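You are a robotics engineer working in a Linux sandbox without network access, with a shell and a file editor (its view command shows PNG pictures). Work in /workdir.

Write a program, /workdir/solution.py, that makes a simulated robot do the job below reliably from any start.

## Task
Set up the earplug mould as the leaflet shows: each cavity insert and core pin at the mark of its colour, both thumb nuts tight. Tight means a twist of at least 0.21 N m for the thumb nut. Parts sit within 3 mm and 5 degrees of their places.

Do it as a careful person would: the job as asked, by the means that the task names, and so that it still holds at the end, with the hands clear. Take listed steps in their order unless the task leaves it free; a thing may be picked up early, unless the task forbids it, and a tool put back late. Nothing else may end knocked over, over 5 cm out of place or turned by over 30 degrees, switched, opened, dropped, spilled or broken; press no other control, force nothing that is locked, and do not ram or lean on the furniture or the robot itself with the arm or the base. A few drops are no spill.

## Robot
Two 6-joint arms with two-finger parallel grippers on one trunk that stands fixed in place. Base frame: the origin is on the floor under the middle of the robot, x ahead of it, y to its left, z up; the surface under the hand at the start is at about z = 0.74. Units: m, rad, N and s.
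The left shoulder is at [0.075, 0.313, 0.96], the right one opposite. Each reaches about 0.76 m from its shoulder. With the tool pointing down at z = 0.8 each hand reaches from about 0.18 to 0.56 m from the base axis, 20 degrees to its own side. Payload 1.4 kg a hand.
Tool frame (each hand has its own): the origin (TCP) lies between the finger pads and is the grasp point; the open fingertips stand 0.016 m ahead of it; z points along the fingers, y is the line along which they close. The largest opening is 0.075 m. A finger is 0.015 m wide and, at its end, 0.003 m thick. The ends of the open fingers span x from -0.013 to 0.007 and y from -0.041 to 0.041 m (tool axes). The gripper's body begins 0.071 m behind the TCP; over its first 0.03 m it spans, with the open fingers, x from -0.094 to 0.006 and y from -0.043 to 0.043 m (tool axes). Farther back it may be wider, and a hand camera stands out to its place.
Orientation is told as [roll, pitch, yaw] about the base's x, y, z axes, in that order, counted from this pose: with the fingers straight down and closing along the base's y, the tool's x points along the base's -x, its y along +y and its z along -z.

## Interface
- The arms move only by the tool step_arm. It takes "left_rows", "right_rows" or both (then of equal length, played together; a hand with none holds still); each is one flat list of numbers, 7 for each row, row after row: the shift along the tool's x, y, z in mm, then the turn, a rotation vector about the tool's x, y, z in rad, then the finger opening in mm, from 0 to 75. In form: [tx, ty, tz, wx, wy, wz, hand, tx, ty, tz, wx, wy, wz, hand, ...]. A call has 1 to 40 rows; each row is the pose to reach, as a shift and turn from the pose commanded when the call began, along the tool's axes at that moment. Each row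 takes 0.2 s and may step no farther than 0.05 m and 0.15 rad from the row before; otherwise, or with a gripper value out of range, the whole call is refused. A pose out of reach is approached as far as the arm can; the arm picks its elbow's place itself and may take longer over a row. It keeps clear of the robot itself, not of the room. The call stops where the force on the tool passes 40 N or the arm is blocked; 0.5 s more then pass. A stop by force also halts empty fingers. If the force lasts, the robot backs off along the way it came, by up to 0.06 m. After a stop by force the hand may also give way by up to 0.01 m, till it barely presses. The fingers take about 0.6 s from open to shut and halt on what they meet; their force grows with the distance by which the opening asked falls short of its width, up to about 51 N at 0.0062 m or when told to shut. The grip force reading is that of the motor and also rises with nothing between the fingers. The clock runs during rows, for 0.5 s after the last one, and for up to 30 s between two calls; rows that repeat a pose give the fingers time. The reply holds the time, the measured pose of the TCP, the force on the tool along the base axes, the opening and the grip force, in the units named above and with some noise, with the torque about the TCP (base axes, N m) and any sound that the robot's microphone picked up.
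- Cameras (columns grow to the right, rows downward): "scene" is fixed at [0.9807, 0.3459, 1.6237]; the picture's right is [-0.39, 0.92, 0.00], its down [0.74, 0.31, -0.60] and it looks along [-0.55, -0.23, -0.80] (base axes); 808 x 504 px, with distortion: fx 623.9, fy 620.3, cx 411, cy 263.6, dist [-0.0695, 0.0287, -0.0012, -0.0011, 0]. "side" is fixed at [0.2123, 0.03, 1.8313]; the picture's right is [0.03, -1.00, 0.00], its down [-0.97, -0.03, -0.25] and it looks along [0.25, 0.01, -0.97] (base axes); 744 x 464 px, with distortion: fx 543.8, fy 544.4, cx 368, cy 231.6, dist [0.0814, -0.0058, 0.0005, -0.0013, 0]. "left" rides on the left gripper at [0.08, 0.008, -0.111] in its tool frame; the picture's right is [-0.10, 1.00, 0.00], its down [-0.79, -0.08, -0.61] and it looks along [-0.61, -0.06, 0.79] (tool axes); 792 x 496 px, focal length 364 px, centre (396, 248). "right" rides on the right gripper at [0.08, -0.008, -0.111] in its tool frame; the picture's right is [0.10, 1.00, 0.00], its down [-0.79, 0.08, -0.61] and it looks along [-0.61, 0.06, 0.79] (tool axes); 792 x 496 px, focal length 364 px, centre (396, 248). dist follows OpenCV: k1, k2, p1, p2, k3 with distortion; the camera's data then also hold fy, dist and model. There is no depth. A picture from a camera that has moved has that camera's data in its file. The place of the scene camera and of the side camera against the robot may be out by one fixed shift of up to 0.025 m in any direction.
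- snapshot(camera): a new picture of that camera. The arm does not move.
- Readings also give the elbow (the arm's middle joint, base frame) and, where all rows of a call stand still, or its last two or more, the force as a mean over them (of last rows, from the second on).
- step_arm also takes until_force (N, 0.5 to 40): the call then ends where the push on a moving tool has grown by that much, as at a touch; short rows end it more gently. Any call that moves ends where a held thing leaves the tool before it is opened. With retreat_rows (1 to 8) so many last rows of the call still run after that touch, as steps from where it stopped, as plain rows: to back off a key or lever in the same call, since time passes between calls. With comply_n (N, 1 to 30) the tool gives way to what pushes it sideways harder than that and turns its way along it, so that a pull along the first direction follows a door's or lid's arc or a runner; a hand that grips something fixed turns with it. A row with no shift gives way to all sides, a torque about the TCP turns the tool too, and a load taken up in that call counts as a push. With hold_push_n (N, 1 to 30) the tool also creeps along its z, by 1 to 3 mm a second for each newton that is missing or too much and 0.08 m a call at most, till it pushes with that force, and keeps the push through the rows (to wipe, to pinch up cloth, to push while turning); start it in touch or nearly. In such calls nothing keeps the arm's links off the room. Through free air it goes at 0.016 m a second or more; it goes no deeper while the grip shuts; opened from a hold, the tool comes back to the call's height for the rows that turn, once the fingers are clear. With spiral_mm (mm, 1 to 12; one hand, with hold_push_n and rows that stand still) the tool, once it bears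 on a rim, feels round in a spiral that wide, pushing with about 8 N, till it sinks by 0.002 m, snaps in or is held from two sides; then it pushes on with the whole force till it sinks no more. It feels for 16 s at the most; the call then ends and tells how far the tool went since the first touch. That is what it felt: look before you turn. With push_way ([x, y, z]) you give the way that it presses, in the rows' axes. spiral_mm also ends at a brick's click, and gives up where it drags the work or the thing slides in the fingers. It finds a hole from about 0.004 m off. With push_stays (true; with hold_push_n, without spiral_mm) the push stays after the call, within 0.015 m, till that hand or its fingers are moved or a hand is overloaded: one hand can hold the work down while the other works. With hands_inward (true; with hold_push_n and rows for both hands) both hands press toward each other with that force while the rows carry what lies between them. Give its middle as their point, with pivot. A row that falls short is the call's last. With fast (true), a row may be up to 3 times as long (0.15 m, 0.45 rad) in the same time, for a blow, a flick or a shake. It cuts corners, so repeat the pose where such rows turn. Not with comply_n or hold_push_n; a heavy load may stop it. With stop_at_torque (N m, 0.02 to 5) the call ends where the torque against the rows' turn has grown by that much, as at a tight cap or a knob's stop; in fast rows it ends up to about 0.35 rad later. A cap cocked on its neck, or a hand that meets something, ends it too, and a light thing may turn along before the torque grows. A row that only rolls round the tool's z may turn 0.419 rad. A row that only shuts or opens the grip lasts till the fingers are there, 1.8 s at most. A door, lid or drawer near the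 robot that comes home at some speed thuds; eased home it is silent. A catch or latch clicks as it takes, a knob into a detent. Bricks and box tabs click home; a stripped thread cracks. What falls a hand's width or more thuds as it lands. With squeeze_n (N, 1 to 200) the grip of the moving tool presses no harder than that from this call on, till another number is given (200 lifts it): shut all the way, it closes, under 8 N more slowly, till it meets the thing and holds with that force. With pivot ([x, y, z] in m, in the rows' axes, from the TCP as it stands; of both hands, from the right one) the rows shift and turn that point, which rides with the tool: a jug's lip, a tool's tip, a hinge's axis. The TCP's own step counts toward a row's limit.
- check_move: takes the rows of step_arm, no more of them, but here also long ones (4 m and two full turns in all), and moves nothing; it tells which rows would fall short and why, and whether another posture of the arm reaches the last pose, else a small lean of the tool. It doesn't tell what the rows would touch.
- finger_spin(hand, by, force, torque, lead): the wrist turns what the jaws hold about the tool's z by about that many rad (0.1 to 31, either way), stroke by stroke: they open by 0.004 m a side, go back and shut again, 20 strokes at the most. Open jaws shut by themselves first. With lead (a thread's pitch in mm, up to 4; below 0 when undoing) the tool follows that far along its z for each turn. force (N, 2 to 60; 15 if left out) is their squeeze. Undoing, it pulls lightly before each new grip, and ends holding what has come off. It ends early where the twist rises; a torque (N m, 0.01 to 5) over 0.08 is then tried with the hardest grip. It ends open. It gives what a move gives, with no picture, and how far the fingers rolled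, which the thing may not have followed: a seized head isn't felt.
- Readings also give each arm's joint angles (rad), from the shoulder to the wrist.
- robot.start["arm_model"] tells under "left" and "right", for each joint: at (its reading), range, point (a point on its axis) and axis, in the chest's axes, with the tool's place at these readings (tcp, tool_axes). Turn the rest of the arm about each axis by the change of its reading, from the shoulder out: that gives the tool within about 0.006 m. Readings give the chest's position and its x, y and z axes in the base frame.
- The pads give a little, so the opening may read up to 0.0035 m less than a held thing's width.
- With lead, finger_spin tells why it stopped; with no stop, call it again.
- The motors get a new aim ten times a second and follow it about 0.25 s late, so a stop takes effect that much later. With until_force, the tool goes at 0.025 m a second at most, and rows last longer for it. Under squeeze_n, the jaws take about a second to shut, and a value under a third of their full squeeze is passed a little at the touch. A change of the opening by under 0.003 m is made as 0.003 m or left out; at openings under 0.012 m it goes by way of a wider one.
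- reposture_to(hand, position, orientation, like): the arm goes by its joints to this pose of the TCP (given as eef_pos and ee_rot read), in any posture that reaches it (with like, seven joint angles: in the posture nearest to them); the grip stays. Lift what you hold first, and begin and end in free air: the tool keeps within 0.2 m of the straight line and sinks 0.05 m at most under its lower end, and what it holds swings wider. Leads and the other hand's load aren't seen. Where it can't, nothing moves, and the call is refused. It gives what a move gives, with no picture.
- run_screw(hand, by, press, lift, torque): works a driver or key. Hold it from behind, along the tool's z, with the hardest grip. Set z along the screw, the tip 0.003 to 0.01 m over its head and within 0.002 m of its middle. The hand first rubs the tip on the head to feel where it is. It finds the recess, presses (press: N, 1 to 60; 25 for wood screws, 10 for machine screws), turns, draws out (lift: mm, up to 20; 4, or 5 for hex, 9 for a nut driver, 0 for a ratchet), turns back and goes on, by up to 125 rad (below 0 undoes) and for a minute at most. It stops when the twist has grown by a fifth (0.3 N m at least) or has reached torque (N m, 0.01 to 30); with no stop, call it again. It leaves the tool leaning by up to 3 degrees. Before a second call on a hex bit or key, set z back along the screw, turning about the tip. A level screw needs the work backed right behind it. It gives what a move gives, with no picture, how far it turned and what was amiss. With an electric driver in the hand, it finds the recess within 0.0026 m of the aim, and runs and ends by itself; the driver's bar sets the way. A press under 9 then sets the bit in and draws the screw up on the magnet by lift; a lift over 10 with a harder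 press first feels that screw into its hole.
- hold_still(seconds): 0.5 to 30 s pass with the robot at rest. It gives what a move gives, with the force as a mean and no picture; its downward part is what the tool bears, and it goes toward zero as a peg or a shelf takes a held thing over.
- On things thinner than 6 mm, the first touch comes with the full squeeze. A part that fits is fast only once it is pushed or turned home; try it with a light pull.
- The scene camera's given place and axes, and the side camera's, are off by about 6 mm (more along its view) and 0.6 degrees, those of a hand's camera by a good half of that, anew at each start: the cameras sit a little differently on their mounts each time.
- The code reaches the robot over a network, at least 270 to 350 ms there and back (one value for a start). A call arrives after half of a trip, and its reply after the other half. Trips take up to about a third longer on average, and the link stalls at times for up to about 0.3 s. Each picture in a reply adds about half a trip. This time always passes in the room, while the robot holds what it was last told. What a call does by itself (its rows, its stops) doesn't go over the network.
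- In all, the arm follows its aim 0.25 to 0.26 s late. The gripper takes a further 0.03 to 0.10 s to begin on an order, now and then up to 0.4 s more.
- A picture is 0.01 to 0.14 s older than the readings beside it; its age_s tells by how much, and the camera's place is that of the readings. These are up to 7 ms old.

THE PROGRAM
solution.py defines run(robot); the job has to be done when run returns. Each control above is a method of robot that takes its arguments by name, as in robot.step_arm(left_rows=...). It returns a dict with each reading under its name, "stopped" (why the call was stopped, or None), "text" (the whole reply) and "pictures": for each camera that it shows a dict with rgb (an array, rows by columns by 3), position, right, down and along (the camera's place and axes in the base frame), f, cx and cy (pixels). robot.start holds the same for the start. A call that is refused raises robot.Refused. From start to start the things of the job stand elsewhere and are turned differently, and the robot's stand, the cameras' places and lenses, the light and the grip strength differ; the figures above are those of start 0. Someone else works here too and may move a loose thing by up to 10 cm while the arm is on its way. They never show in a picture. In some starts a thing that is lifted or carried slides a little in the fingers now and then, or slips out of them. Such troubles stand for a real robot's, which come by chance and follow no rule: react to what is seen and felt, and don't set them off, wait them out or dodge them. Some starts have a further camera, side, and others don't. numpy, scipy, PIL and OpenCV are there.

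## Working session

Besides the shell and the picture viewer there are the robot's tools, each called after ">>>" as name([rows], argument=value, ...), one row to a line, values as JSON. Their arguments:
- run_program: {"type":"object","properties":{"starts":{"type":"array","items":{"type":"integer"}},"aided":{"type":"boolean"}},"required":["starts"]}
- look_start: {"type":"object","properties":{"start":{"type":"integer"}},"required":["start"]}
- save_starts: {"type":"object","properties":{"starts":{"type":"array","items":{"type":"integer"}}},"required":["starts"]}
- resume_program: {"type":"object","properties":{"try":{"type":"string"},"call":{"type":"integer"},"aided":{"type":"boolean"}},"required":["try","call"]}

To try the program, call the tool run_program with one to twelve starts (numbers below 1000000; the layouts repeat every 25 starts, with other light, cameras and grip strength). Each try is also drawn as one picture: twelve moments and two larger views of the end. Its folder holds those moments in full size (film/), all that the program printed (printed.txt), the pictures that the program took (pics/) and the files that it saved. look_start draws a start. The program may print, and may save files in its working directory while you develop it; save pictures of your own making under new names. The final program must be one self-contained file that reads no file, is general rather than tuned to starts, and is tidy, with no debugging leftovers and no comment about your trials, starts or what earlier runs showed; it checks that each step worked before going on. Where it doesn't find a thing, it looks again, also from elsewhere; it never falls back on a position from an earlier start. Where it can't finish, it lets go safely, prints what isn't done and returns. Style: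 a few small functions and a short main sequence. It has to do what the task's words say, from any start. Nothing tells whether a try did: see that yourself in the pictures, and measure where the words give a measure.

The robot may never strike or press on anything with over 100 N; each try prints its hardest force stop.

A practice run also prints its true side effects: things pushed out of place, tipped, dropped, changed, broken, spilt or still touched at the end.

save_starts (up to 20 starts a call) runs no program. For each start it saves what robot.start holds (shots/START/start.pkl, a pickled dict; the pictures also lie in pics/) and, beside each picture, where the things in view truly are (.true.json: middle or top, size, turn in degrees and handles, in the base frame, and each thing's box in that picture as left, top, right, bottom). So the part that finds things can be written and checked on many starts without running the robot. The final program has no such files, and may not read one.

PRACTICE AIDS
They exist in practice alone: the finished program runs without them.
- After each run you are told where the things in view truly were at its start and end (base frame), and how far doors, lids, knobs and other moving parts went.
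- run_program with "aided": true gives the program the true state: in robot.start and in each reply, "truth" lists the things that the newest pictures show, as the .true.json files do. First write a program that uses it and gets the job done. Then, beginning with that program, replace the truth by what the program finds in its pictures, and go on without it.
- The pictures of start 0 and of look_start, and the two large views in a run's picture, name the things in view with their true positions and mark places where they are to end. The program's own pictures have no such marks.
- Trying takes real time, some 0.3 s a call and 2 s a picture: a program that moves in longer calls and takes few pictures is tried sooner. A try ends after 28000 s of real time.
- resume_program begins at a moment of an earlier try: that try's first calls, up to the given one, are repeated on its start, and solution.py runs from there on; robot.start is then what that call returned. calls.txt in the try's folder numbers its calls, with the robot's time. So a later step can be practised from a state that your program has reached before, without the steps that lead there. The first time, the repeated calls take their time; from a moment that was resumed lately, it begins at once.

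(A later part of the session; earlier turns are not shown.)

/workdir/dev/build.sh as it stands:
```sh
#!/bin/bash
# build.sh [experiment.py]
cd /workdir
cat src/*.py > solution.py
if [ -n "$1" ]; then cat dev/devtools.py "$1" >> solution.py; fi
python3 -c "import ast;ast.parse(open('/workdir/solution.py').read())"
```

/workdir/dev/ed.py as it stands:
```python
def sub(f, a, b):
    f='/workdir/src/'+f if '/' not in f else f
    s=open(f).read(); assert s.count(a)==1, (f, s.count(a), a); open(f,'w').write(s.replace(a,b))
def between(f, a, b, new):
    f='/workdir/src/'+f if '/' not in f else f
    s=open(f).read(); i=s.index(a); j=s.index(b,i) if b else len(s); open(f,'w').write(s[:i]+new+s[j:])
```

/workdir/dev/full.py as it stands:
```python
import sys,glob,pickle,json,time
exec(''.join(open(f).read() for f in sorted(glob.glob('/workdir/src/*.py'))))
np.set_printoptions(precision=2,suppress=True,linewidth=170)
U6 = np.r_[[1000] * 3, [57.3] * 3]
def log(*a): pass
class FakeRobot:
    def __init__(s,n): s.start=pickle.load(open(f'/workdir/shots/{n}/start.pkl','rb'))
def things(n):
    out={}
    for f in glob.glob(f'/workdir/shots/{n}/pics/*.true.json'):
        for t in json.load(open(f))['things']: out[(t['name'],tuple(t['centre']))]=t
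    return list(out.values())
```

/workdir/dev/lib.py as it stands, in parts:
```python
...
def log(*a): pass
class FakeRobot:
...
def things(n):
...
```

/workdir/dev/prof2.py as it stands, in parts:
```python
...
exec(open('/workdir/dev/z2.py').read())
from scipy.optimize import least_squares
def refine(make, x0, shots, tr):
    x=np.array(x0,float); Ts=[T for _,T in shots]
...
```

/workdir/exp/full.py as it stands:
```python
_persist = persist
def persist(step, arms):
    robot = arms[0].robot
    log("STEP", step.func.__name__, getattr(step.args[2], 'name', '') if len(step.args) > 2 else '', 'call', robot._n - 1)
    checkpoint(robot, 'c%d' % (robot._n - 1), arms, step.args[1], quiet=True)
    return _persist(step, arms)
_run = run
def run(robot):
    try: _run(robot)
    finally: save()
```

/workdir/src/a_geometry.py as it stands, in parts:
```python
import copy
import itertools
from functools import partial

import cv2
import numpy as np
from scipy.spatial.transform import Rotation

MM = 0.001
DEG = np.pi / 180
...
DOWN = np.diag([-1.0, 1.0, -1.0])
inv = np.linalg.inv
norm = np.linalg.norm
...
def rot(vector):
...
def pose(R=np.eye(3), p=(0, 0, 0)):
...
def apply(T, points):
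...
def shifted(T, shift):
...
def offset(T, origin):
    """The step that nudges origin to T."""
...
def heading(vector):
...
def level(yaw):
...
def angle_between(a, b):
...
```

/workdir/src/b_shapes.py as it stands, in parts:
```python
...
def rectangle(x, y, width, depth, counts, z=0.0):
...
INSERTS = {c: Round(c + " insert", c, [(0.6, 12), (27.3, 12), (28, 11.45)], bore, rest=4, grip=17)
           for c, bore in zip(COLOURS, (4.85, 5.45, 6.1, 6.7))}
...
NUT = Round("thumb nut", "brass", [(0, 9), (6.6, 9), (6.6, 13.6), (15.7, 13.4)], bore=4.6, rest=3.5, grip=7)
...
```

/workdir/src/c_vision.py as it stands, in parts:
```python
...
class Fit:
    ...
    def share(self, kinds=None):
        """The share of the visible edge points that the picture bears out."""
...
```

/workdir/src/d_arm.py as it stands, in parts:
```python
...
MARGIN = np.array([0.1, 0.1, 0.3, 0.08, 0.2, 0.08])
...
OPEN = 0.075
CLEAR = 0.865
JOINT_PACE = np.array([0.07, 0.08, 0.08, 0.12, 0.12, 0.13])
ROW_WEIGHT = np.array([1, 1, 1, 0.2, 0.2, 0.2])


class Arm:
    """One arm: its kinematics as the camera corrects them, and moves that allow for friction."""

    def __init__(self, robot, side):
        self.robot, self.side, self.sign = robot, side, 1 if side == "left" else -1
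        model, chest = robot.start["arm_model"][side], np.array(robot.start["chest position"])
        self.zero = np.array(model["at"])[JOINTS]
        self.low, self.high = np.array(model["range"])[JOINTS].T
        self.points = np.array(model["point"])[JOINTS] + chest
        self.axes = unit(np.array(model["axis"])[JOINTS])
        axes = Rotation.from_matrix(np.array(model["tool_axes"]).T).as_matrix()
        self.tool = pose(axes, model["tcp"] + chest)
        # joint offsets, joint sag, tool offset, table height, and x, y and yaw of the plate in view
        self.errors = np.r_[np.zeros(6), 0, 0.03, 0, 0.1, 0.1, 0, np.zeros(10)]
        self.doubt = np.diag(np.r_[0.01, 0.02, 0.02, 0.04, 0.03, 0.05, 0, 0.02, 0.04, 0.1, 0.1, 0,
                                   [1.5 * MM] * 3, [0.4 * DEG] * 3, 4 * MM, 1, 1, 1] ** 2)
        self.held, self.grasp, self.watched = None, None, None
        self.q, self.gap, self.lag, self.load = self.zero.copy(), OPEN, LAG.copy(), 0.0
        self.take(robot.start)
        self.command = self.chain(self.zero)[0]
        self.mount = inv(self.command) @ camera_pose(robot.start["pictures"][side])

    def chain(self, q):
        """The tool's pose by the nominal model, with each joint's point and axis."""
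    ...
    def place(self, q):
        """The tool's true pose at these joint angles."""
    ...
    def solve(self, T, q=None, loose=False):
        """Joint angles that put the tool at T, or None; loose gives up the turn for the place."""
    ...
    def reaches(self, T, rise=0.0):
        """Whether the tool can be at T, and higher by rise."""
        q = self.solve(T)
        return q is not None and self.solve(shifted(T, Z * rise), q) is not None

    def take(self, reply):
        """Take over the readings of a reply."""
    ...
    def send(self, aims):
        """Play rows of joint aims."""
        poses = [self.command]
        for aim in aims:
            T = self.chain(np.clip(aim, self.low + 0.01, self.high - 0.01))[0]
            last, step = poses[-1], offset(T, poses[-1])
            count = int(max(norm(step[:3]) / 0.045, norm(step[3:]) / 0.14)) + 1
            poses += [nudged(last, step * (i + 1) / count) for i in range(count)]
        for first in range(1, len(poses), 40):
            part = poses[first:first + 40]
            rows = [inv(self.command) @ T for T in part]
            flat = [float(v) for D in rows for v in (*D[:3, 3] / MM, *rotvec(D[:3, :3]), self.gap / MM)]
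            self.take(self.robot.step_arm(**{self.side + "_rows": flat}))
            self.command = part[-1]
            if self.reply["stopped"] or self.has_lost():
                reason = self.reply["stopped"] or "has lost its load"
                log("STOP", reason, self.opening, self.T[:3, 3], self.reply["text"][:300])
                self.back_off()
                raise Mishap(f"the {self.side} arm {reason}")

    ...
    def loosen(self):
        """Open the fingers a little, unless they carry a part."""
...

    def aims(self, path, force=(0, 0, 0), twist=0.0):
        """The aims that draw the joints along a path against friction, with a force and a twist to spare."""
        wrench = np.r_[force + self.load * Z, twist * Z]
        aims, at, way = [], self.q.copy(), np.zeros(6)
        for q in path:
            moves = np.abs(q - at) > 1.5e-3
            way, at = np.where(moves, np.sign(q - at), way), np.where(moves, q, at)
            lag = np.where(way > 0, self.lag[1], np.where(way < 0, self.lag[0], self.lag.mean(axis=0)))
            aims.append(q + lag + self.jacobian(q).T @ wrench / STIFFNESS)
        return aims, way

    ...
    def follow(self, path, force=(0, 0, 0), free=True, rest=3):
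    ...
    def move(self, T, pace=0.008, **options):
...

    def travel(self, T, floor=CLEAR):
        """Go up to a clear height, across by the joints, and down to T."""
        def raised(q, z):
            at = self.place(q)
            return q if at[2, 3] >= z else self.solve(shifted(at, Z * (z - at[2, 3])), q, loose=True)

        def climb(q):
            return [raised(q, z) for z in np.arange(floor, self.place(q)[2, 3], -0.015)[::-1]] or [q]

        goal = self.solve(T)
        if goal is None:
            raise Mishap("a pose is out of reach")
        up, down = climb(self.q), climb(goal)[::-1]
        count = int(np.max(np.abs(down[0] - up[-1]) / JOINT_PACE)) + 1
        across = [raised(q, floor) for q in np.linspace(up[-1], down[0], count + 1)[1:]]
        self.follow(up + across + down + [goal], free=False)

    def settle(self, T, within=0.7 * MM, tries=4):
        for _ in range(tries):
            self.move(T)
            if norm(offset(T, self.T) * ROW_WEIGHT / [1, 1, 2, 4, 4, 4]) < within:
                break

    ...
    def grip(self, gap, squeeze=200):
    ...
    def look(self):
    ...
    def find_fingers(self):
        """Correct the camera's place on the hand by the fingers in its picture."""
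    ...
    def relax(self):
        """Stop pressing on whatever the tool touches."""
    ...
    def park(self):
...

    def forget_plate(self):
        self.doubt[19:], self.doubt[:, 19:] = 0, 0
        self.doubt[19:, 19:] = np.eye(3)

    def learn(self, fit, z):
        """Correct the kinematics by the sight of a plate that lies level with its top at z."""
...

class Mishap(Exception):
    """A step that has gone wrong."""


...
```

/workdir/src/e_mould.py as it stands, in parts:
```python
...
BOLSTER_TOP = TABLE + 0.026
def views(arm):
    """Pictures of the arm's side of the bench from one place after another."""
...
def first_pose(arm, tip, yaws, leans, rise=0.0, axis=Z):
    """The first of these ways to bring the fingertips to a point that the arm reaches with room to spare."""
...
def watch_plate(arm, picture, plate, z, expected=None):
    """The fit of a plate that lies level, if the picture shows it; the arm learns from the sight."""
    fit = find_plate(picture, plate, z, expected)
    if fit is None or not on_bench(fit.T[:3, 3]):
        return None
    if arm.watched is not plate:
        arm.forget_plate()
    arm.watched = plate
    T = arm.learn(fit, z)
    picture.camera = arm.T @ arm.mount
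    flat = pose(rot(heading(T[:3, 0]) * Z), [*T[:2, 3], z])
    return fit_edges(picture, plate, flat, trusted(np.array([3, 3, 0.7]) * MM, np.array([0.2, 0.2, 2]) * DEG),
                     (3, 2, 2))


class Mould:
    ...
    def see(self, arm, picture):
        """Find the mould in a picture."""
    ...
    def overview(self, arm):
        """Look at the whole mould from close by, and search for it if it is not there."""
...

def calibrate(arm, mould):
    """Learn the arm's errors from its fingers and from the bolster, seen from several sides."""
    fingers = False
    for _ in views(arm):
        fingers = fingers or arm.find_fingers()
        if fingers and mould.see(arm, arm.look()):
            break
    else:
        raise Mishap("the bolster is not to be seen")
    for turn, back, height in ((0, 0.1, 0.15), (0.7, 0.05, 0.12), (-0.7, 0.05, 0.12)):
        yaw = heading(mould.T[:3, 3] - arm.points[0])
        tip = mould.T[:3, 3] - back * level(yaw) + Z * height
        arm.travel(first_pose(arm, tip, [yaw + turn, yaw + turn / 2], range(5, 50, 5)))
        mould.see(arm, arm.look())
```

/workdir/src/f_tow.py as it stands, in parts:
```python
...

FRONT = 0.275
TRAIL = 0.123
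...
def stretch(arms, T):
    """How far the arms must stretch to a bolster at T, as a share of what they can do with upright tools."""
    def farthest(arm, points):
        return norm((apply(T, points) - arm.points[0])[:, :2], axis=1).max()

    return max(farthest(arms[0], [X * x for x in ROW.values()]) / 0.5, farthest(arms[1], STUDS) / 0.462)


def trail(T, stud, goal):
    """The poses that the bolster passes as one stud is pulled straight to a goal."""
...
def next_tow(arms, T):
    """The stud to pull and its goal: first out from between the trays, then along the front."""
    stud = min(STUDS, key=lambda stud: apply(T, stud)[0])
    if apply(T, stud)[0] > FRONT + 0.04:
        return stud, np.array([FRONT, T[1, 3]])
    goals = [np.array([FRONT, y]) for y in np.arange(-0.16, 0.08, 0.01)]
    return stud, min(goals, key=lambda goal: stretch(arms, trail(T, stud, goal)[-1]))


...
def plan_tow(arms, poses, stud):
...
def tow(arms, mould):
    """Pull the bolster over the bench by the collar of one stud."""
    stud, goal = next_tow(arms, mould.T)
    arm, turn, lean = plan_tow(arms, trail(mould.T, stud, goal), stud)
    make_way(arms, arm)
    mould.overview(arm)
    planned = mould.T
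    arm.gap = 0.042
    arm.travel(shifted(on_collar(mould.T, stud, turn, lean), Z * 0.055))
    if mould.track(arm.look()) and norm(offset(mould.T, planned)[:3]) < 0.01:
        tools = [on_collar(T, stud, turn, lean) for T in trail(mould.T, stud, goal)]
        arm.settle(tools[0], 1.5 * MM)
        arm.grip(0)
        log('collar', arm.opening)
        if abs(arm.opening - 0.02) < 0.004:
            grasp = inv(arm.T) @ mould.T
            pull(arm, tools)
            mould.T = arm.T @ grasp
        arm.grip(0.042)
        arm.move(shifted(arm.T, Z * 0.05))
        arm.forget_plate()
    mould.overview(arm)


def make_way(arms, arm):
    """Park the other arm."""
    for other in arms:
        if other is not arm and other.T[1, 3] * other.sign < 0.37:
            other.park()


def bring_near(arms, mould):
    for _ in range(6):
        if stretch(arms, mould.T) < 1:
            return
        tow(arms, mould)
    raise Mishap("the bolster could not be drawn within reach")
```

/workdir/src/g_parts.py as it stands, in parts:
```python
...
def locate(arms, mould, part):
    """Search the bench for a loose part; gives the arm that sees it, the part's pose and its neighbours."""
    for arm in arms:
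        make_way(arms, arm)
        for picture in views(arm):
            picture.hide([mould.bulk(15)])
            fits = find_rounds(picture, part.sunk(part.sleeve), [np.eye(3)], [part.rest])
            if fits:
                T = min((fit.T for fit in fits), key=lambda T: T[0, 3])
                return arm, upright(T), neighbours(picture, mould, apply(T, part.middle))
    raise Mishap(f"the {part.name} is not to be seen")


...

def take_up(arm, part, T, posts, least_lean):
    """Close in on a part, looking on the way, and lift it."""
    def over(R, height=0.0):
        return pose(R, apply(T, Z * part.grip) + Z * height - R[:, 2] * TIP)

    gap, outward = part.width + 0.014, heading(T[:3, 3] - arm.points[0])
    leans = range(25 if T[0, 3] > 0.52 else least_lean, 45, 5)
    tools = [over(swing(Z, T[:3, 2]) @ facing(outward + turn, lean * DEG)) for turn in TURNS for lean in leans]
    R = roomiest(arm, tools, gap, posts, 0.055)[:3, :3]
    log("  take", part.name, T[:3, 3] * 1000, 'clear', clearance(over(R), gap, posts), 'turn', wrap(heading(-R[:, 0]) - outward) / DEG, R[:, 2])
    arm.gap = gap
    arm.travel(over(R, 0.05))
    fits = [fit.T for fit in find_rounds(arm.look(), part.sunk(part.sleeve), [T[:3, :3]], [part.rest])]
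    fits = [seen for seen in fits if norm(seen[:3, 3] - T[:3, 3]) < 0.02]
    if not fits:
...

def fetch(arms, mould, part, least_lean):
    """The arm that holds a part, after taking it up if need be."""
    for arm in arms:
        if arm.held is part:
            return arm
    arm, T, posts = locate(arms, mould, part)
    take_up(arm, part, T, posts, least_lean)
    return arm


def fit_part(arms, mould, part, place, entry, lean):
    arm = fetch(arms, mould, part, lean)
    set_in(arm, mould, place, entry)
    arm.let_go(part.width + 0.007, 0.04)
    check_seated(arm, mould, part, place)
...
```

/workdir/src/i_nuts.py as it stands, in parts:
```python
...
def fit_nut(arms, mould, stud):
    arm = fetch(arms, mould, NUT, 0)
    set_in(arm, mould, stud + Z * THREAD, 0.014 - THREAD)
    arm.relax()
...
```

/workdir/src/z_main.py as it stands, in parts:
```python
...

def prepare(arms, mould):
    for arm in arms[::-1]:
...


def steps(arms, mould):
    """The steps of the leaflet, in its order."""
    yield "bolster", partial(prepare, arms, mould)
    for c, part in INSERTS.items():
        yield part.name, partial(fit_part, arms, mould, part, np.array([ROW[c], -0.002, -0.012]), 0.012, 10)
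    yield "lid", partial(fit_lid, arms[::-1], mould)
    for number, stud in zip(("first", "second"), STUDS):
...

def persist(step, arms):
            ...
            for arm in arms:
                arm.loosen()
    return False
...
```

```bash
cd /workdir && python3 - <<'EOF'
exec(open('/workdir/dev/ed.py').read())
sub('a_geometry.py','import itertools\n','import itertools\nfrom contextlib import suppress\n')
sub('a_geometry.py','from scipy.spatial','from scipy.optimize import least_squares\nfrom scipy.spatial')
between('d_arm.py','        # joint offsets, joint sag','        self.q, self.gap, self.lag','''        self.errors, self.sights = ERRORS.copy(), []
        self.held, self.grasp, self.watched = None, None, None
''')
sub('d_arm.py','''ROW_WEIGHT = np.array([1, 1, 1, 0.2, 0.2, 0.2])
''','''ROW_WEIGHT = np.array([1, 1, 1, 0.2, 0.2, 0.2])
# How the arm differs from its model: joint offsets, joint sag, the tool's shift and turn, and the height.
ERRORS = np.r_[np.zeros(6), 0, 0.03, 0, 0.1, 0.1, 0, np.zeros(7)]
DOUBT = np.r_[0.01, 0.02, 0.02, 0.04, 0.03, 0.05, 0, 0.02, 0.04, 0.1, 0.1, 0, [1.5 * MM] * 3, [0.4 * DEG] * 3, 4 * MM]
''')
between('d_arm.py','    def forget_plate(self):','class Mishap','''    def learn(self, fit, plate, z):
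        """Correct the kinematics by all sights so far of plates that lie level and still; gives the plate's pose."""
        seen = inv(self.T) @ fit.T
        blur = max(1, (norm(seen[:3, 3] - self.mount[:3, 3]) / 0.22) ** 2) * (0.85 / fit.share()) ** 2
        self.sights.append((self.q, seen, z, blur, self.watched is plate))
        self.watched = plate

        def misfit(change):
            self.errors = ERRORS + change * DOUBT
            misses, before = [change], None
            for q, seen, z, blur, same in self.sights:
                T = self.place(q) @ seen
                misses.append(np.r_[(T[2, 3] - z) / (0.8 * MM), T[:2, 2] / (0.3 * DEG)] / blur)
                if same:
                    misses.append(offset(T, before[0])[[0, 1, 5]] / [MM, MM, 0.35 * DEG] / np.hypot(blur, before[1]))
                before = T, blur
            return np.concatenate(misses)

        start = (self.errors - ERRORS) / np.maximum(DOUBT, 1e-9)
        change = least_squares(misfit, start, loss="soft_l1", f_scale=2, xtol=1e-2, max_nfev=15).x
        self.errors = ERRORS + change * DOUBT
        log("   learn", len(self.sights), round(blur, 1), misfit(change)[-6:], self.errors[:6] * 1000)
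        return self.T @ seen


''')
between('d_arm.py','            if self.reply["stopped"] or self.has_lost():','    def aims(self, path','''            trouble = self.reply["stopped"]
            if trouble:
                self.command = self.chain(self.q)[0]
            elif "out of reach" in self.reply["text"]:
                trouble = "fell short"
            elif self.has_lost():
                trouble = "lost its load"
            if trouble:
                log("STOP", trouble, self.opening, self.T[:3, 3], [k + str(v) for k, v in self.reply.items() if "reach" in k or "sound" in k])
                raise Mishap(f"the {self.side} arm {trouble}")

    def has_lost(self):
        return self.held is not None and self.opening < self.held.width - 7 * MM

    def recover(self):
        """After a mishap: ease off, open unless a part is carried, rise, and set a command that is known exactly."""
        with suppress(Mishap):
            self.relax()
        if self.held is None or self.has_lost():
            self.held, self.load = None, 0.0
            self.grip(max(self.gap, min(self.opening + 0.008, OPEN)))
        with suppress(Mishap):
            self.follow(self.climb(self.q, CLEAR), free=False)
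        command = self.chain(np.clip(self.q, self.low + MARGIN, self.high - MARGIN))[0]
        turn = Rotation.from_matrix(command[:3, :3] @ DOWN).as_euler("xyz")
        with suppress(self.robot.Refused):
            self.take(self.robot.reposture_to(hand=self.side, position=command[:3, 3].tolist(),
                                              orientation=turn.tolist(), like=self.reply[self.side + "_joint angles"]))
            self.command = command

''')
between('d_arm.py','    def travel(self, T','    def settle(','''    def raised(self, q, z):
        at = self.place(q)
        return q if at[2, 3] >= z else self.solve(shifted(at, Z * (z - at[2, 3])), q, loose=True)

    def climb(self, q, floor):
        """Joint angles along the way straight up to a height."""
        return [self.raised(q, z) for z in np.arange(floor, self.place(q)[2, 3], -0.015)[::-1]] or [q]

    def travel(self, T, floor=CLEAR):
        """Go up to a clear height, across by the joints, and down to T or as near to it as the arm gets."""
        goal = self.solve(T)
        goal = self.solve(T, loose=True) if goal is None else goal
        up, down = self.climb(self.q, floor), self.climb(goal, floor)[::-1]
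        count = int(np.max(np.abs(down[0] - up[-1]) / JOINT_PACE)) + 1
        across = [self.raised(q, floor) for q in np.linspace(up[-1], down[0], count + 1)[1:]]
        self.follow(up + across + down + [goal], free=False)

''')
sub('d_arm.py','''        """Whether the tool can be at T, and higher by rise."""
        q = self.solve(T)
''','''        """Whether the tool can be at T, and higher by rise, with the hand clear of the robot's base."""
        hand = apply(T, [self.mount[:3, 3], (-0.094, 0, -0.085), (0, 0, 0)])
        if np.any((hand[:, 0] < 0.205) & (hand[:, 2] < 0.9)):
            return False
        q = self.solve(T)
''')
sub('e_mould.py','''    if arm.watched is not plate:
        arm.forget_plate()
    arm.watched = plate
    T = arm.learn(fit, z)
''','''    T = arm.learn(fit, plate, z)
''')
between('e_mould.py','def calibrate(arm, mould):',None,'''def make_way(arms, arm):
    """Park the other arm."""
    for other in arms:
        if other is not arm and other.T[1, 3] * other.sign < 0.37:
            other.park()


def calibrate(arms, mould):
    """Learn the first arm's errors from its fingers and from the bolster, seen from several sides."""
    arm, fingers, sightings = arms[0], False, 0
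    make_way(arms, arm)
    arm.sights, arm.watched = [], None
    for _ in views(arm):
        fingers = fingers or arm.find_fingers()
        if fingers and mould.see(arm, arm.look()):
            break
    else:
        raise Mishap("the bolster is not to be seen")
    for turn, back, height in ((0, 0.1, 0.15), (0.7, 0.05, 0.12), (-0.7, 0.05, 0.12), (0, 0.03, 0.1)):
        yaw = heading(mould.T[:3, 3] - arm.points[0])
        tip = mould.T[:3, 3] - back * level(yaw) + Z * height
        arm.travel(first_pose(arm, tip, [yaw + turn, yaw + turn / 2], range(5, 50, 5)))
        sightings += mould.see(arm, arm.look())
    if sightings < 3:
        raise Mishap("the bolster is hard to see")
''')
between('f_tow.py','def make_way(arms, arm):','def bring_near','')
sub('f_tow.py','FRONT = 0.275','FRONT = 0.3')
sub('f_tow.py','ROW.values()]) / 0.5,','ROW.values()]) / 0.54,')
sub('f_tow.py','goals = [np.array([FRONT, y]) for y in np.arange(-0.16, 0.08, 0.01)]','goals = [np.array([FRONT - 0.01, y]) for y in np.arange(-0.17, 0.08, 0.01)]')
sub('f_tow.py','''        arm.move(shifted(arm.T, Z * 0.05))
        arm.forget_plate()
    mould.overview(arm)
''','''        arm.move(shifted(arm.T, Z * 0.05))
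''')
sub('f_tow.py','''            grasp = inv(arm.T) @ mould.T
''','''            grasp = inv(arm.T) @ mould.T
            for watcher in arms:
                watcher.watched = None
''')
sub('f_tow.py','''    make_way(arms, arm)
    mould.overview(arm)
    planned = mould.T
''','''    if arm is not arms[1]:
        make_way(arms, arm)
        mould.overview(arm)
    planned = mould.T
''')
sub('f_tow.py','''    for _ in range(6):
        if stretch''','''    for _ in range(6):
        make_way(arms, arms[1])
        mould.overview(arms[1])
        if stretch''')
sub('g_parts.py','def fetch(arms, mould, part, least_lean):','def fetch(arms, mould, part, place, least_lean):')
sub('g_parts.py','''    take_up(arm, part, T, posts, least_lean)
    return arm''','''    tip = apply(mould.T, place + Z * part.grip)
    outward = heading(tip - arm.points[0])
    there = first_pose(arm, tip + 0.015 * level(outward), [outward], range(least_lean, 45, 5), 0.07)
    take_up(arm, part, T, posts, round(angle_between(there[:3, 2], -Z) / DEG))
    return arm''')
sub('g_parts.py','fetch(arms, mould, part, lean)','fetch(arms, mould, part, place, lean)')
sub('g_parts.py','leans = range(25 if T[0, 3] > 0.52 else least_lean, 45, 5)','leans = range(max(least_lean, 25 * (T[0, 3] > 0.52)), 45, 5)')
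sub('i_nuts.py','fetch(arms, mould, NUT, 0)','fetch(arms, mould, NUT, stud, 0)')
between('z_main.py','def prepare(','    for c, part in INSERTS','''def steps(arms, mould):
    """The steps of the leaflet, in its order."""
    yield "finding the bolster with the right hand", partial(calibrate, arms[::-1], mould)
    yield "finding the bolster with the left hand", partial(calibrate, arms, mould)
    yield "bolster", partial(bring_near, arms, mould)
''')
sub('z_main.py','arm.loosen()','arm.recover()')
EOF
cat > dev/towsim.py <<'EOF'
exec(open('/workdir/dev/lib.py').read())
def rect(T,w,d): return apply(T,rectangle(0,0,w,d,(30,30))[:,:3])
for i in range(25):
    r=FakeRobot(i); arms=[Arm(r,'left'),Arm(r,'right')]
    th={t['name']:t for t in things(i)}; nuts=np.array([t['centre'] for t in things(i) if 'nut' in t['name']])
    P=lambda t:pose(rot(t['yaw']*DEG*Z),[*t['centre'][:2],BOLSTER_TOP])
    T=T0=P(th['mould bolster']);trays=[P(th[n]) for n in('insert tray','plate tray') if n in th]
    out=[];t0=time.time()
    for k in range(4):
        if stretch(arms,T)<1: break
        stud,goal=next_tow(arms,T);ps=trail(T,stud,goal);clear=1
        try: arm,yaw,lean=plan_tow(arms,ps,stud)
        except Mishap: out.append('STUCK');break
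        for B in ps:
            for tr in trays: clear=min(clear,(np.abs(apply(inv(tr),rect(B,210,68))[:,:2]).max(axis=1)-.11).min())
            clear=min(clear,norm(rect(B,210,68)[:,None,:2]-nuts[:,:2],axis=2).min()-.014)
        T=B;out.append('%s y %d lean %d clear %d'%(arm.side[0],goal[1]*1000,lean,clear*1000))
    print(i,T0[:2,3],round(heading(T0[:3,0])/DEG),out,T[:2,3],round(heading(T[:3,0])/DEG),round(stretch(arms,T),2))
EOF
python3 dev/towsim.py
```

```text
0 [0.492 0.081] -145 ['l y 81 lean 5 clear 25', 'r y -160 lean 5 clear 30'] [ 0.315 -0.075] -109 0.91
1 [ 0.47  -0.013] 40 ['r y -13 lean 5 clear 26', 'r y -170 lean 5 clear 33'] [ 0.34  -0.098] 58 0.94
2 [ 0.542 -0.019] -12 ['l y -19 lean 10 clear 59', 'r y -170 lean 5 clear 28'] [ 0.342 -0.099] 56 0.94
3 [ 0.462 -0.029] -126 ['r y -29 lean 5 clear 22', 'r y -170 lean 5 clear 41'] [ 0.339 -0.097] -126 0.93
4 [0.548 0.047] -97 ['l y 47 lean 30 clear 12', 'r y -170 lean 5 clear 44'] [ 0.32  -0.087] -112 0.92
5 [ 0.499 -0.023] 4 ['r y -23 lean 5 clear 80', 'r y -170 lean 5 clear 25'] [ 0.344 -0.101] 55 0.94
6 [ 0.49  -0.007] 172 ['l y -7 lean 5 clear 48', 'r y -170 lean 5 clear 35'] [ 0.334 -0.094] -123 0.93
7 [ 0.462 -0.018] -76 ['l y -18 lean 5 clear 10', 'r y -170 lean 5 clear 21'] [ 0.348 -0.104] 51 0.95
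8 [ 0.505 -0.093] -16 ['r y -93 lean 5 clear 30', 'r y 40 lean 5 clear 26'] [ 0.345 -0.029] -49 0.89
9 [0.488 0.033] 48 ['r y 33 lean 5 clear 21', 'r y -160 lean 5 clear 40'] [ 0.331 -0.082] 65 0.92
10 [0.504 0.021] 151 ['l y 21 lean 5 clear 48', 'r y -170 lean 5 clear 35'] [ 0.325 -0.089] -116 0.92
11 [0.56  0.091] -174 ['l y 91 lean 5 clear 43', 'r y -160 lean 5 clear 36'] [ 0.313 -0.075] -108 0.9
12 [ 0.535 -0.005] 25 ['r y -5 lean 5 clear 31', 'r y -170 lean 5 clear 17'] [ 0.34  -0.098] 58 0.94
13 [ 0.53 -0.05] 165 ['r y -50 lean 5 clear 49', 'r y 60 lean 5 clear 26'] [0.357 0.003] 137 0.93
14 [0.556 0.039] 168 ['l y 39 lean 5 clear 25', 'r y -170 lean 5 clear 17'] [ 0.321 -0.087] -113 0.92
15 [0.545 0.064] 32 ['l y 64 lean 10 clear 21', 'r y -160 lean 5 clear 41'] [ 0.326 -0.08 ] 69 0.92
16 [0.547 0.083] -60 ['l y 83 lean 5 clear 31', 'r y -160 lean 5 clear 35'] [ 0.32  -0.077] 73 0.91
17 [0.526 0.044] 144 ['l y 44 lean 5 clear 27', 'r y -170 lean 5 clear 0'] [ 0.319 -0.087] -112 0.92
18 [0.506 0.028] -179 ['l y 28 lean 5 clear 72', 'r y -170 lean 5 clear 4'] [ 0.324 -0.089] -115 0.92
19 [0.549 0.036] 3 ['l y 36 lean 5 clear 51', 'r y -160 lean 5 clear 18'] [ 0.331 -0.082] 65 0.92
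20 [ 0.473 -0.006] -175 ['r y -6 lean 5 clear 79', 'r y -170 lean 5 clear 21'] [ 0.334 -0.094] -123 0.93
21 [0.498 0.105] 37 ['l y 105 lean 5 clear 28', 'r y -160 lean 5 clear 28'] [ 0.317 -0.076] 75 0.9
22 [0.534 0.092] 98 ['l y 92 lean 5 clear 23', 'r y -160 lean 5 clear 22'] [ 0.312 -0.075] -107 0.9
23 [0.54  0.124] 7 ['l y 124 lean 5 clear 29', 'r y -160 lean 5 clear 16'] [ 0.314 -0.075] 77 0.9
24 [0.491 0.079] -150 ['l y 79 lean 5 clear 50', 'r y -160 lean 5 clear 77'] [ 0.315 -0.076] -109 0.91
```

```bash
cd /workdir && python3 - <<'EOF'
exec(open('/workdir/dev/ed.py').read())
sub('f_tow.py','''    return stud, min(goals, key=lambda goal: stretch(arms, trail(T, stud, goal)[-1]))''','''    goals.sort(key=lambda goal: abs(goal[1] - apply(T, stud)[1]))
    return stud, min(goals, key=lambda goal: max(stretch(arms, trail(T, stud, goal)[-1]), 0.955))''')
EOF
python3 dev/towsim.py | cut -d' ' -f1,5- | cut -c1-120; dev/build.sh exp/full.py
```

```text
0 ['l y 81 lean 5 clear 25', 'l y -139 lean 5 clear 29'] [ 0.319 -0.057] -112 0.95
1 -0.013] 40 ['r y -13 lean 5 clear 26', 'r y -160 lean 5 clear 33'] [ 0.343 -0.09 ] 55 0.94
2 -12 ['l y -19 lean 10 clear 59', 'r y -160 lean 5 clear 29'] [ 0.345 -0.091] 54 0.95
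3 -126 ['r y -29 lean 5 clear 22', 'r y -160 lean 5 clear 43'] [ 0.342 -0.089] -129 0.95
4 ['l y 47 lean 30 clear 12', 'r y -150 lean 5 clear 44'] [ 0.325 -0.069] -116 0.94
5 4 ['r y -23 lean 5 clear 80', 'r y -160 lean 5 clear 28'] [ 0.347 -0.093] 52 0.95
6 -0.007] 172 ['l y -7 lean 5 clear 48', 'r y -160 lean 5 clear 37'] [ 0.337 -0.086] -125 0.94
7 -76 ['l y -18 lean 5 clear 10', 'r y -160 lean 5 clear 22'] [ 0.351 -0.097] 49 0.95
8 -16 ['r y -93 lean 5 clear 30', 'r y 0 lean 5 clear 30'] [ 0.358 -0.056] -36 0.95
9 ['r y 33 lean 5 clear 21', 'r y -150 lean 5 clear 39'] [ 0.334 -0.074] 63 0.94
10 ['l y 21 lean 5 clear 48', 'r y -150 lean 5 clear 36'] [ 0.331 -0.072] -120 0.95
11 -174 ['l y 91 lean 5 clear 43', 'r y -139 lean 5 clear 36'] [ 0.317 -0.056] -110 0.94
12 25 ['r y -5 lean 5 clear 31', 'r y -160 lean 5 clear 17'] [ 0.343 -0.09 ] 55 0.94
13 165 ['r y -50 lean 5 clear 49', 'r y 40 lean 5 clear 30'] [ 0.363 -0.009] 143 0.95
14 ['l y 39 lean 5 clear 25', 'r y -150 lean 5 clear 18'] [ 0.326 -0.069] -117 0.94
15 ['l y 64 lean 10 clear 21', 'r y -139 lean 5 clear 44'] [ 0.33  -0.062] 65 0.95
16 ['l y 83 lean 5 clear 31', 'r y -139 lean 5 clear 37'] [ 0.323 -0.059] 70 0.94
17 ['l y 44 lean 5 clear 27', 'r y -150 lean 5 clear 1'] [ 0.324 -0.069] -115 0.94
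18 ['l y 28 lean 5 clear 72', 'r y -150 lean 5 clear 6'] [ 0.33  -0.071] -119 0.95
19 ['l y 36 lean 5 clear 51', 'r y -150 lean 5 clear 18'] [ 0.334 -0.073] 63 0.94
20 -175 ['r y -6 lean 5 clear 79', 'r y -160 lean 5 clear 22'] [ 0.337 -0.086] -125 0.94
21 ['l y 105 lean 5 clear 28', 'r y -139 lean 5 clear 27'] [ 0.321 -0.057] 72 0.94
22 ['l y 92 lean 5 clear 23', 'r y -139 lean 5 clear 22'] [ 0.316 -0.056] -110 0.94
23 7 ['l y 124 lean 5 clear 29', 'l y -129 lean 5 clear 16'] [ 0.319 -0.047] 73 0.95
24 ['l y 79 lean 5 clear 50', 'r y -139 lean 5 clear 77'] [ 0.319 -0.057] -112 0.95
```

>>> run_program(starts=[1,2,4])

```text
start 1: the program ran to its end; ended at 841 s after 425 calls; force stops 0; side effects: none; picture: runs/031_start1/film.png
truly, at the start (base frame, m): mould bolster middle [0.47, -0.013, 0.773], turned 40.0 degrees; cavity insert middle [0.459, 0.212, 0.758], turned -86.0 degrees; core pin middle [0.58, 0.204, 0.764], turned -86.0 degrees; cavity insert middle [0.453, 0.308, 0.758], turned -86.0 degrees; core pin middle [0.535, 0.201, 0.764], turned -86.0 degrees; cavity insert middle [0.462, 0.165, 0.758], turned -86.0 degrees; core pin middle [0.575, 0.284, 0.764], turned -86.0 degrees; cavity insert middle [0.456, 0.26, 0.758], turned -86.0 degrees; core pin middle [0.53, 0.281, 0.764], turned -86.0 degrees; mould lid plate middle [0.569, -0.244, 0.761], turned -91.0 degrees; filling nozzle middle [0.469, -0.242, 0.76], turned -91.0 degrees; thumb nut middle [0.47, -0.182, 0.752], turned -91.0 degrees; thumb nut middle [0.443, -0.333, 0.752], turned 15.0 degrees; plate tray middle [0.519, -0.243, 0.748], turned -91.0 degrees; insert tray middle [0.513, 0.24, 0.754], turned -86.0 degrees
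truly, at the end (base frame, m): mould bolster middle [0.361, -0.088, 0.773], turned 43.0 degrees; cavity insert middle [0.328, -0.123, 0.768], turned -131.0 degrees; core pin middle [0.58, 0.204, 0.764], turned -86.0 degrees; cavity insert middle [0.351, -0.1, 0.768], turned 169.0 degrees; core pin middle [0.535, 0.201, 0.764], turned -86.0 degrees; cavity insert middle [0.374, -0.079, 0.768], turned 151.0 degrees; core pin middle [0.575, 0.284, 0.764], turned -86.0 degrees; cavity insert middle [0.4, -0.055, 0.773], turned -62.0 degrees; core pin middle [0.53, 0.281, 0.764], turned -86.0 degrees; mould lid plate middle [0.358, -0.086, 0.793], turned 43.0 degrees; filling nozzle middle [0.469, -0.242, 0.76], turned -91.0 degrees; thumb nut middle [0.47, -0.182, 0.752], turned -91.0 degrees; thumb nut middle [0.443, -0.333, 0.752], turned 15.0 degrees; insert tray middle [0.513, 0.24, 0.754], turned -86.0 degrees; plate tray middle [0.519, -0.243, 0.748], turned -91.0 degrees
trouble: the right arm stopped in row 3 (right hand): the arm was blocked; the commanded pose is now the measured one
trouble: the lid is not down in its place
trouble: the mould is not to be seen
trouble: the mould is not to be seen
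trouble: the mould is not to be seen
trouble: the mould is not to be seen
not done: lid, first thumb nut, second thumb nut, green pin, blue pin, red pin, purple pin, nozzle

start 2: the program crashed; ended at 629 s after 302 calls; force stops 0; side effects: mould bolster is still touched; mould insert purple is still touched; mould plate is still touched; picture: runs/031_start2/film.png
truly, at the start (base frame, m): mould bolster middle [0.542, -0.019, 0.773], turned -12.0 degrees; cavity insert middle [0.448, 0.207, 0.758], turned -92.0 degrees; core pin middle [0.568, 0.186, 0.764], turned -92.0 degrees; cavity insert middle [0.452, 0.303, 0.758], turned -92.0 degrees; core pin middle [0.523, 0.188, 0.764], turned -92.0 degrees; cavity insert middle [0.446, 0.159, 0.758], turned -92.0 degrees; core pin middle [0.571, 0.266, 0.764], turned -92.0 degrees; cavity insert middle [0.45, 0.255, 0.758], turned -92.0 degrees; core pin middle [0.526, 0.268, 0.764], turned -92.0 degrees; mould lid plate middle [0.568, -0.242, 0.761], turned -91.0 degrees; filling nozzle middle [0.468, -0.24, 0.76], turned -91.0 degrees; thumb nut middle [0.47, -0.179, 0.752], turned -91.0 degrees; thumb nut middle [0.479, -0.36, 0.75], turned -159.0 degrees; plate tray middle [0.518, -0.24, 0.748], turned -91.0 degrees; insert tray middle [0.504, 0.229, 0.754], turned -92.0 degrees
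truly, at the end (base frame, m): mould bolster middle [0.351, -0.111, 0.773], turned 45.0 degrees; cavity insert middle [0.319, -0.146, 0.768], turned -168.0 degrees; core pin middle [0.568, 0.186, 0.764], turned -92.0 degrees; cavity insert middle [0.341, -0.124, 0.768], turned 162.0 degrees; core pin middle [0.523, 0.189, 0.764], turned -92.0 degrees; cavity insert middle [0.364, -0.101, 0.768], turned 115.0 degrees; core pin middle [0.571, 0.266, 0.764], turned -92.0 degrees; cavity insert middle [0.557, -0.282, 0.78], turned -56.0 degrees; core pin middle [0.526, 0.268, 0.764], turned -92.0 degrees; mould lid plate middle [0.567, -0.242, 0.761], turned -92.0 degrees; filling nozzle middle [0.468, -0.24, 0.76], turned -91.0 degrees; thumb nut middle [0.469, -0.18, 0.752], turned -91.0 degrees; thumb nut middle [0.478, -0.36, 0.75], turned -160.0 degrees; plate tray middle [0.518, -0.241, 0.748], turned -91.0 degrees; leaflet middle [0.796, 0.003, 0.873], turned -89.0 degrees
trouble: the left arm fell short
trouble: the red insert is no longer where it was
trouble: a pose is out of reach
trouble: a place is out of reach
trouble: a place is out of reach
trouble: a place is out of reach
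trouble: a place is out of reach
Traceback (most recent call last):
  File "solution.py", line 1502, in run
    try: _run(robot)
         ~~~~^^^^^^^
  File "solution.py", line 1448, in run
    arm.park()
    ~~~~~~~~^^
  File "solution.py", line 763, in park
    self.travel(pose(facing(0), (0.27, 0.4 * self.sign, 0.95)))
    ~~~~~~~~~~~^^^^^^^^^^^^^^^^^^^^^^^^^^^^^^^^^^^^^^^^^^^^^^^^
  File "solution.py", line 693, in travel
    self.follow(up + across + down + [goal], free=False)
    ~~~~~~~~~~~^^^^^^^^^^^^^^^^^^^^^^^^^^^^^^^^^^^^^^^^^
  File "solution.py", line 1476, in follow_logged
    _follow(self, path, force, free, **k)
    ~~~~~~~^^^^^^^^^^^^^^^^^^^^^^^^^^^^^^
  File "solution.py", line 667, in follow
    self.send(aims + aims[-1:] * rest)
    ~~~~~~~~~^^^^^^^^^^^^^^^^^^^^^^^^^
  File "solution.py", line 618, in send
    raise Mishap(f"the {self.side} arm {trouble}")
<run_path>.Mishap: the left arm stopped in row 1 (left hand): the arm was blocked (forearm on something outside); the commanded pose is now the measured one

start 4: the program ran to its end; ended at 880 s after 448 calls; force stops 0; side effects: none; picture: runs/031_start4/film.png
truly, at the start (base frame, m): mould bolster middle [0.548, 0.047, 0.773], turned -97.0 degrees; cavity insert middle [0.465, 0.261, 0.758], turned -90.0 degrees; core pin middle [0.585, 0.245, 0.764], turned -90.0 degrees; cavity insert middle [0.465, 0.357, 0.758], turned -90.0 degrees; core pin middle [0.54, 0.245, 0.764], turned -90.0 degrees; cavity insert middle [0.465, 0.213, 0.758], turned -90.0 degrees; core pin middle [0.585, 0.325, 0.764], turned -90.0 degrees; cavity insert middle [0.465, 0.309, 0.758], turned -90.0 degrees; core pin middle [0.54, 0.325, 0.764], turned -90.0 degrees; mould lid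 plate middle [0.57, -0.215, 0.761], turned -90.0 degrees; filling nozzle middle [0.47, -0.215, 0.76], turned -90.0 degrees; thumb nut middle [0.47, -0.155, 0.752], turned -90.0 degrees; thumb nut middle [0.489, -0.336, 0.75], turned -119.0 degrees; plate tray middle [0.52, -0.215, 0.748], turned -90.0 degrees; insert tray middle [0.52, 0.285, 0.754], turned -90.0 degrees
truly, at the end (base frame, m): mould bolster middle [0.348, -0.066, 0.773], turned -128.0 degrees; cavity insert middle [0.376, -0.027, 0.768], turned -170.0 degrees; core pin middle [0.585, 0.245, 0.764], turned -90.0 degrees; cavity insert middle [0.356, -0.051, 0.768], turned 130.0 degrees; core pin middle [0.54, 0.245, 0.764], turned -90.0 degrees; cavity insert middle [0.336, -0.077, 0.768], turned -172.0 degrees; core pin middle [0.585, 0.325, 0.764], turned -90.0 degrees; cavity insert middle [0.316, -0.102, 0.768], turned 150.0 degrees; core pin middle [0.54, 0.325, 0.764], turned -90.0 degrees; mould lid plate middle [0.35, -0.069, 0.796], turned -129.0 degrees; filling nozzle middle [0.47, -0.215, 0.76], turned -90.0 degrees; thumb nut middle [0.47, -0.155, 0.752], turned -90.0 degrees; thumb nut middle [0.489, -0.335, 0.75], turned -119.0 degrees; insert tray middle [0.52, 0.285, 0.754], turned -90.0 degrees; plate tray middle [0.52, -0.215, 0.748], turned -90.0 degrees
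trouble: the green insert is no longer where it was
trouble: the lid is no longer where it was
trouble: the lid is not down in its place
trouble: the mould is not to be seen
trouble: the mould is not to be seen
trouble: the mould is not to be seen
not done: lid, first thumb nut, second thumb nut, green pin, blue pin, red pin, purple pin, nozzle
```

```bash
cd /workdir && wc -l src/*.py && ls runs | tail -12
```

```text
   80 src/a_geometry.py
  144 src/b_shapes.py
  265 src/c_vision.py
  307 src/d_arm.py
  111 src/e_mould.py
  103 src/f_tow.py
  215 src/g_parts.py
   90 src/h_lid.py
   93 src/i_nuts.py
   41 src/z_main.py
 1449 total
025_start0
026_start0
027_start0
028_start0
029_start1
029_start2
029_start4
029_start5
030_start5
031_start1
031_start2
031_start4
```

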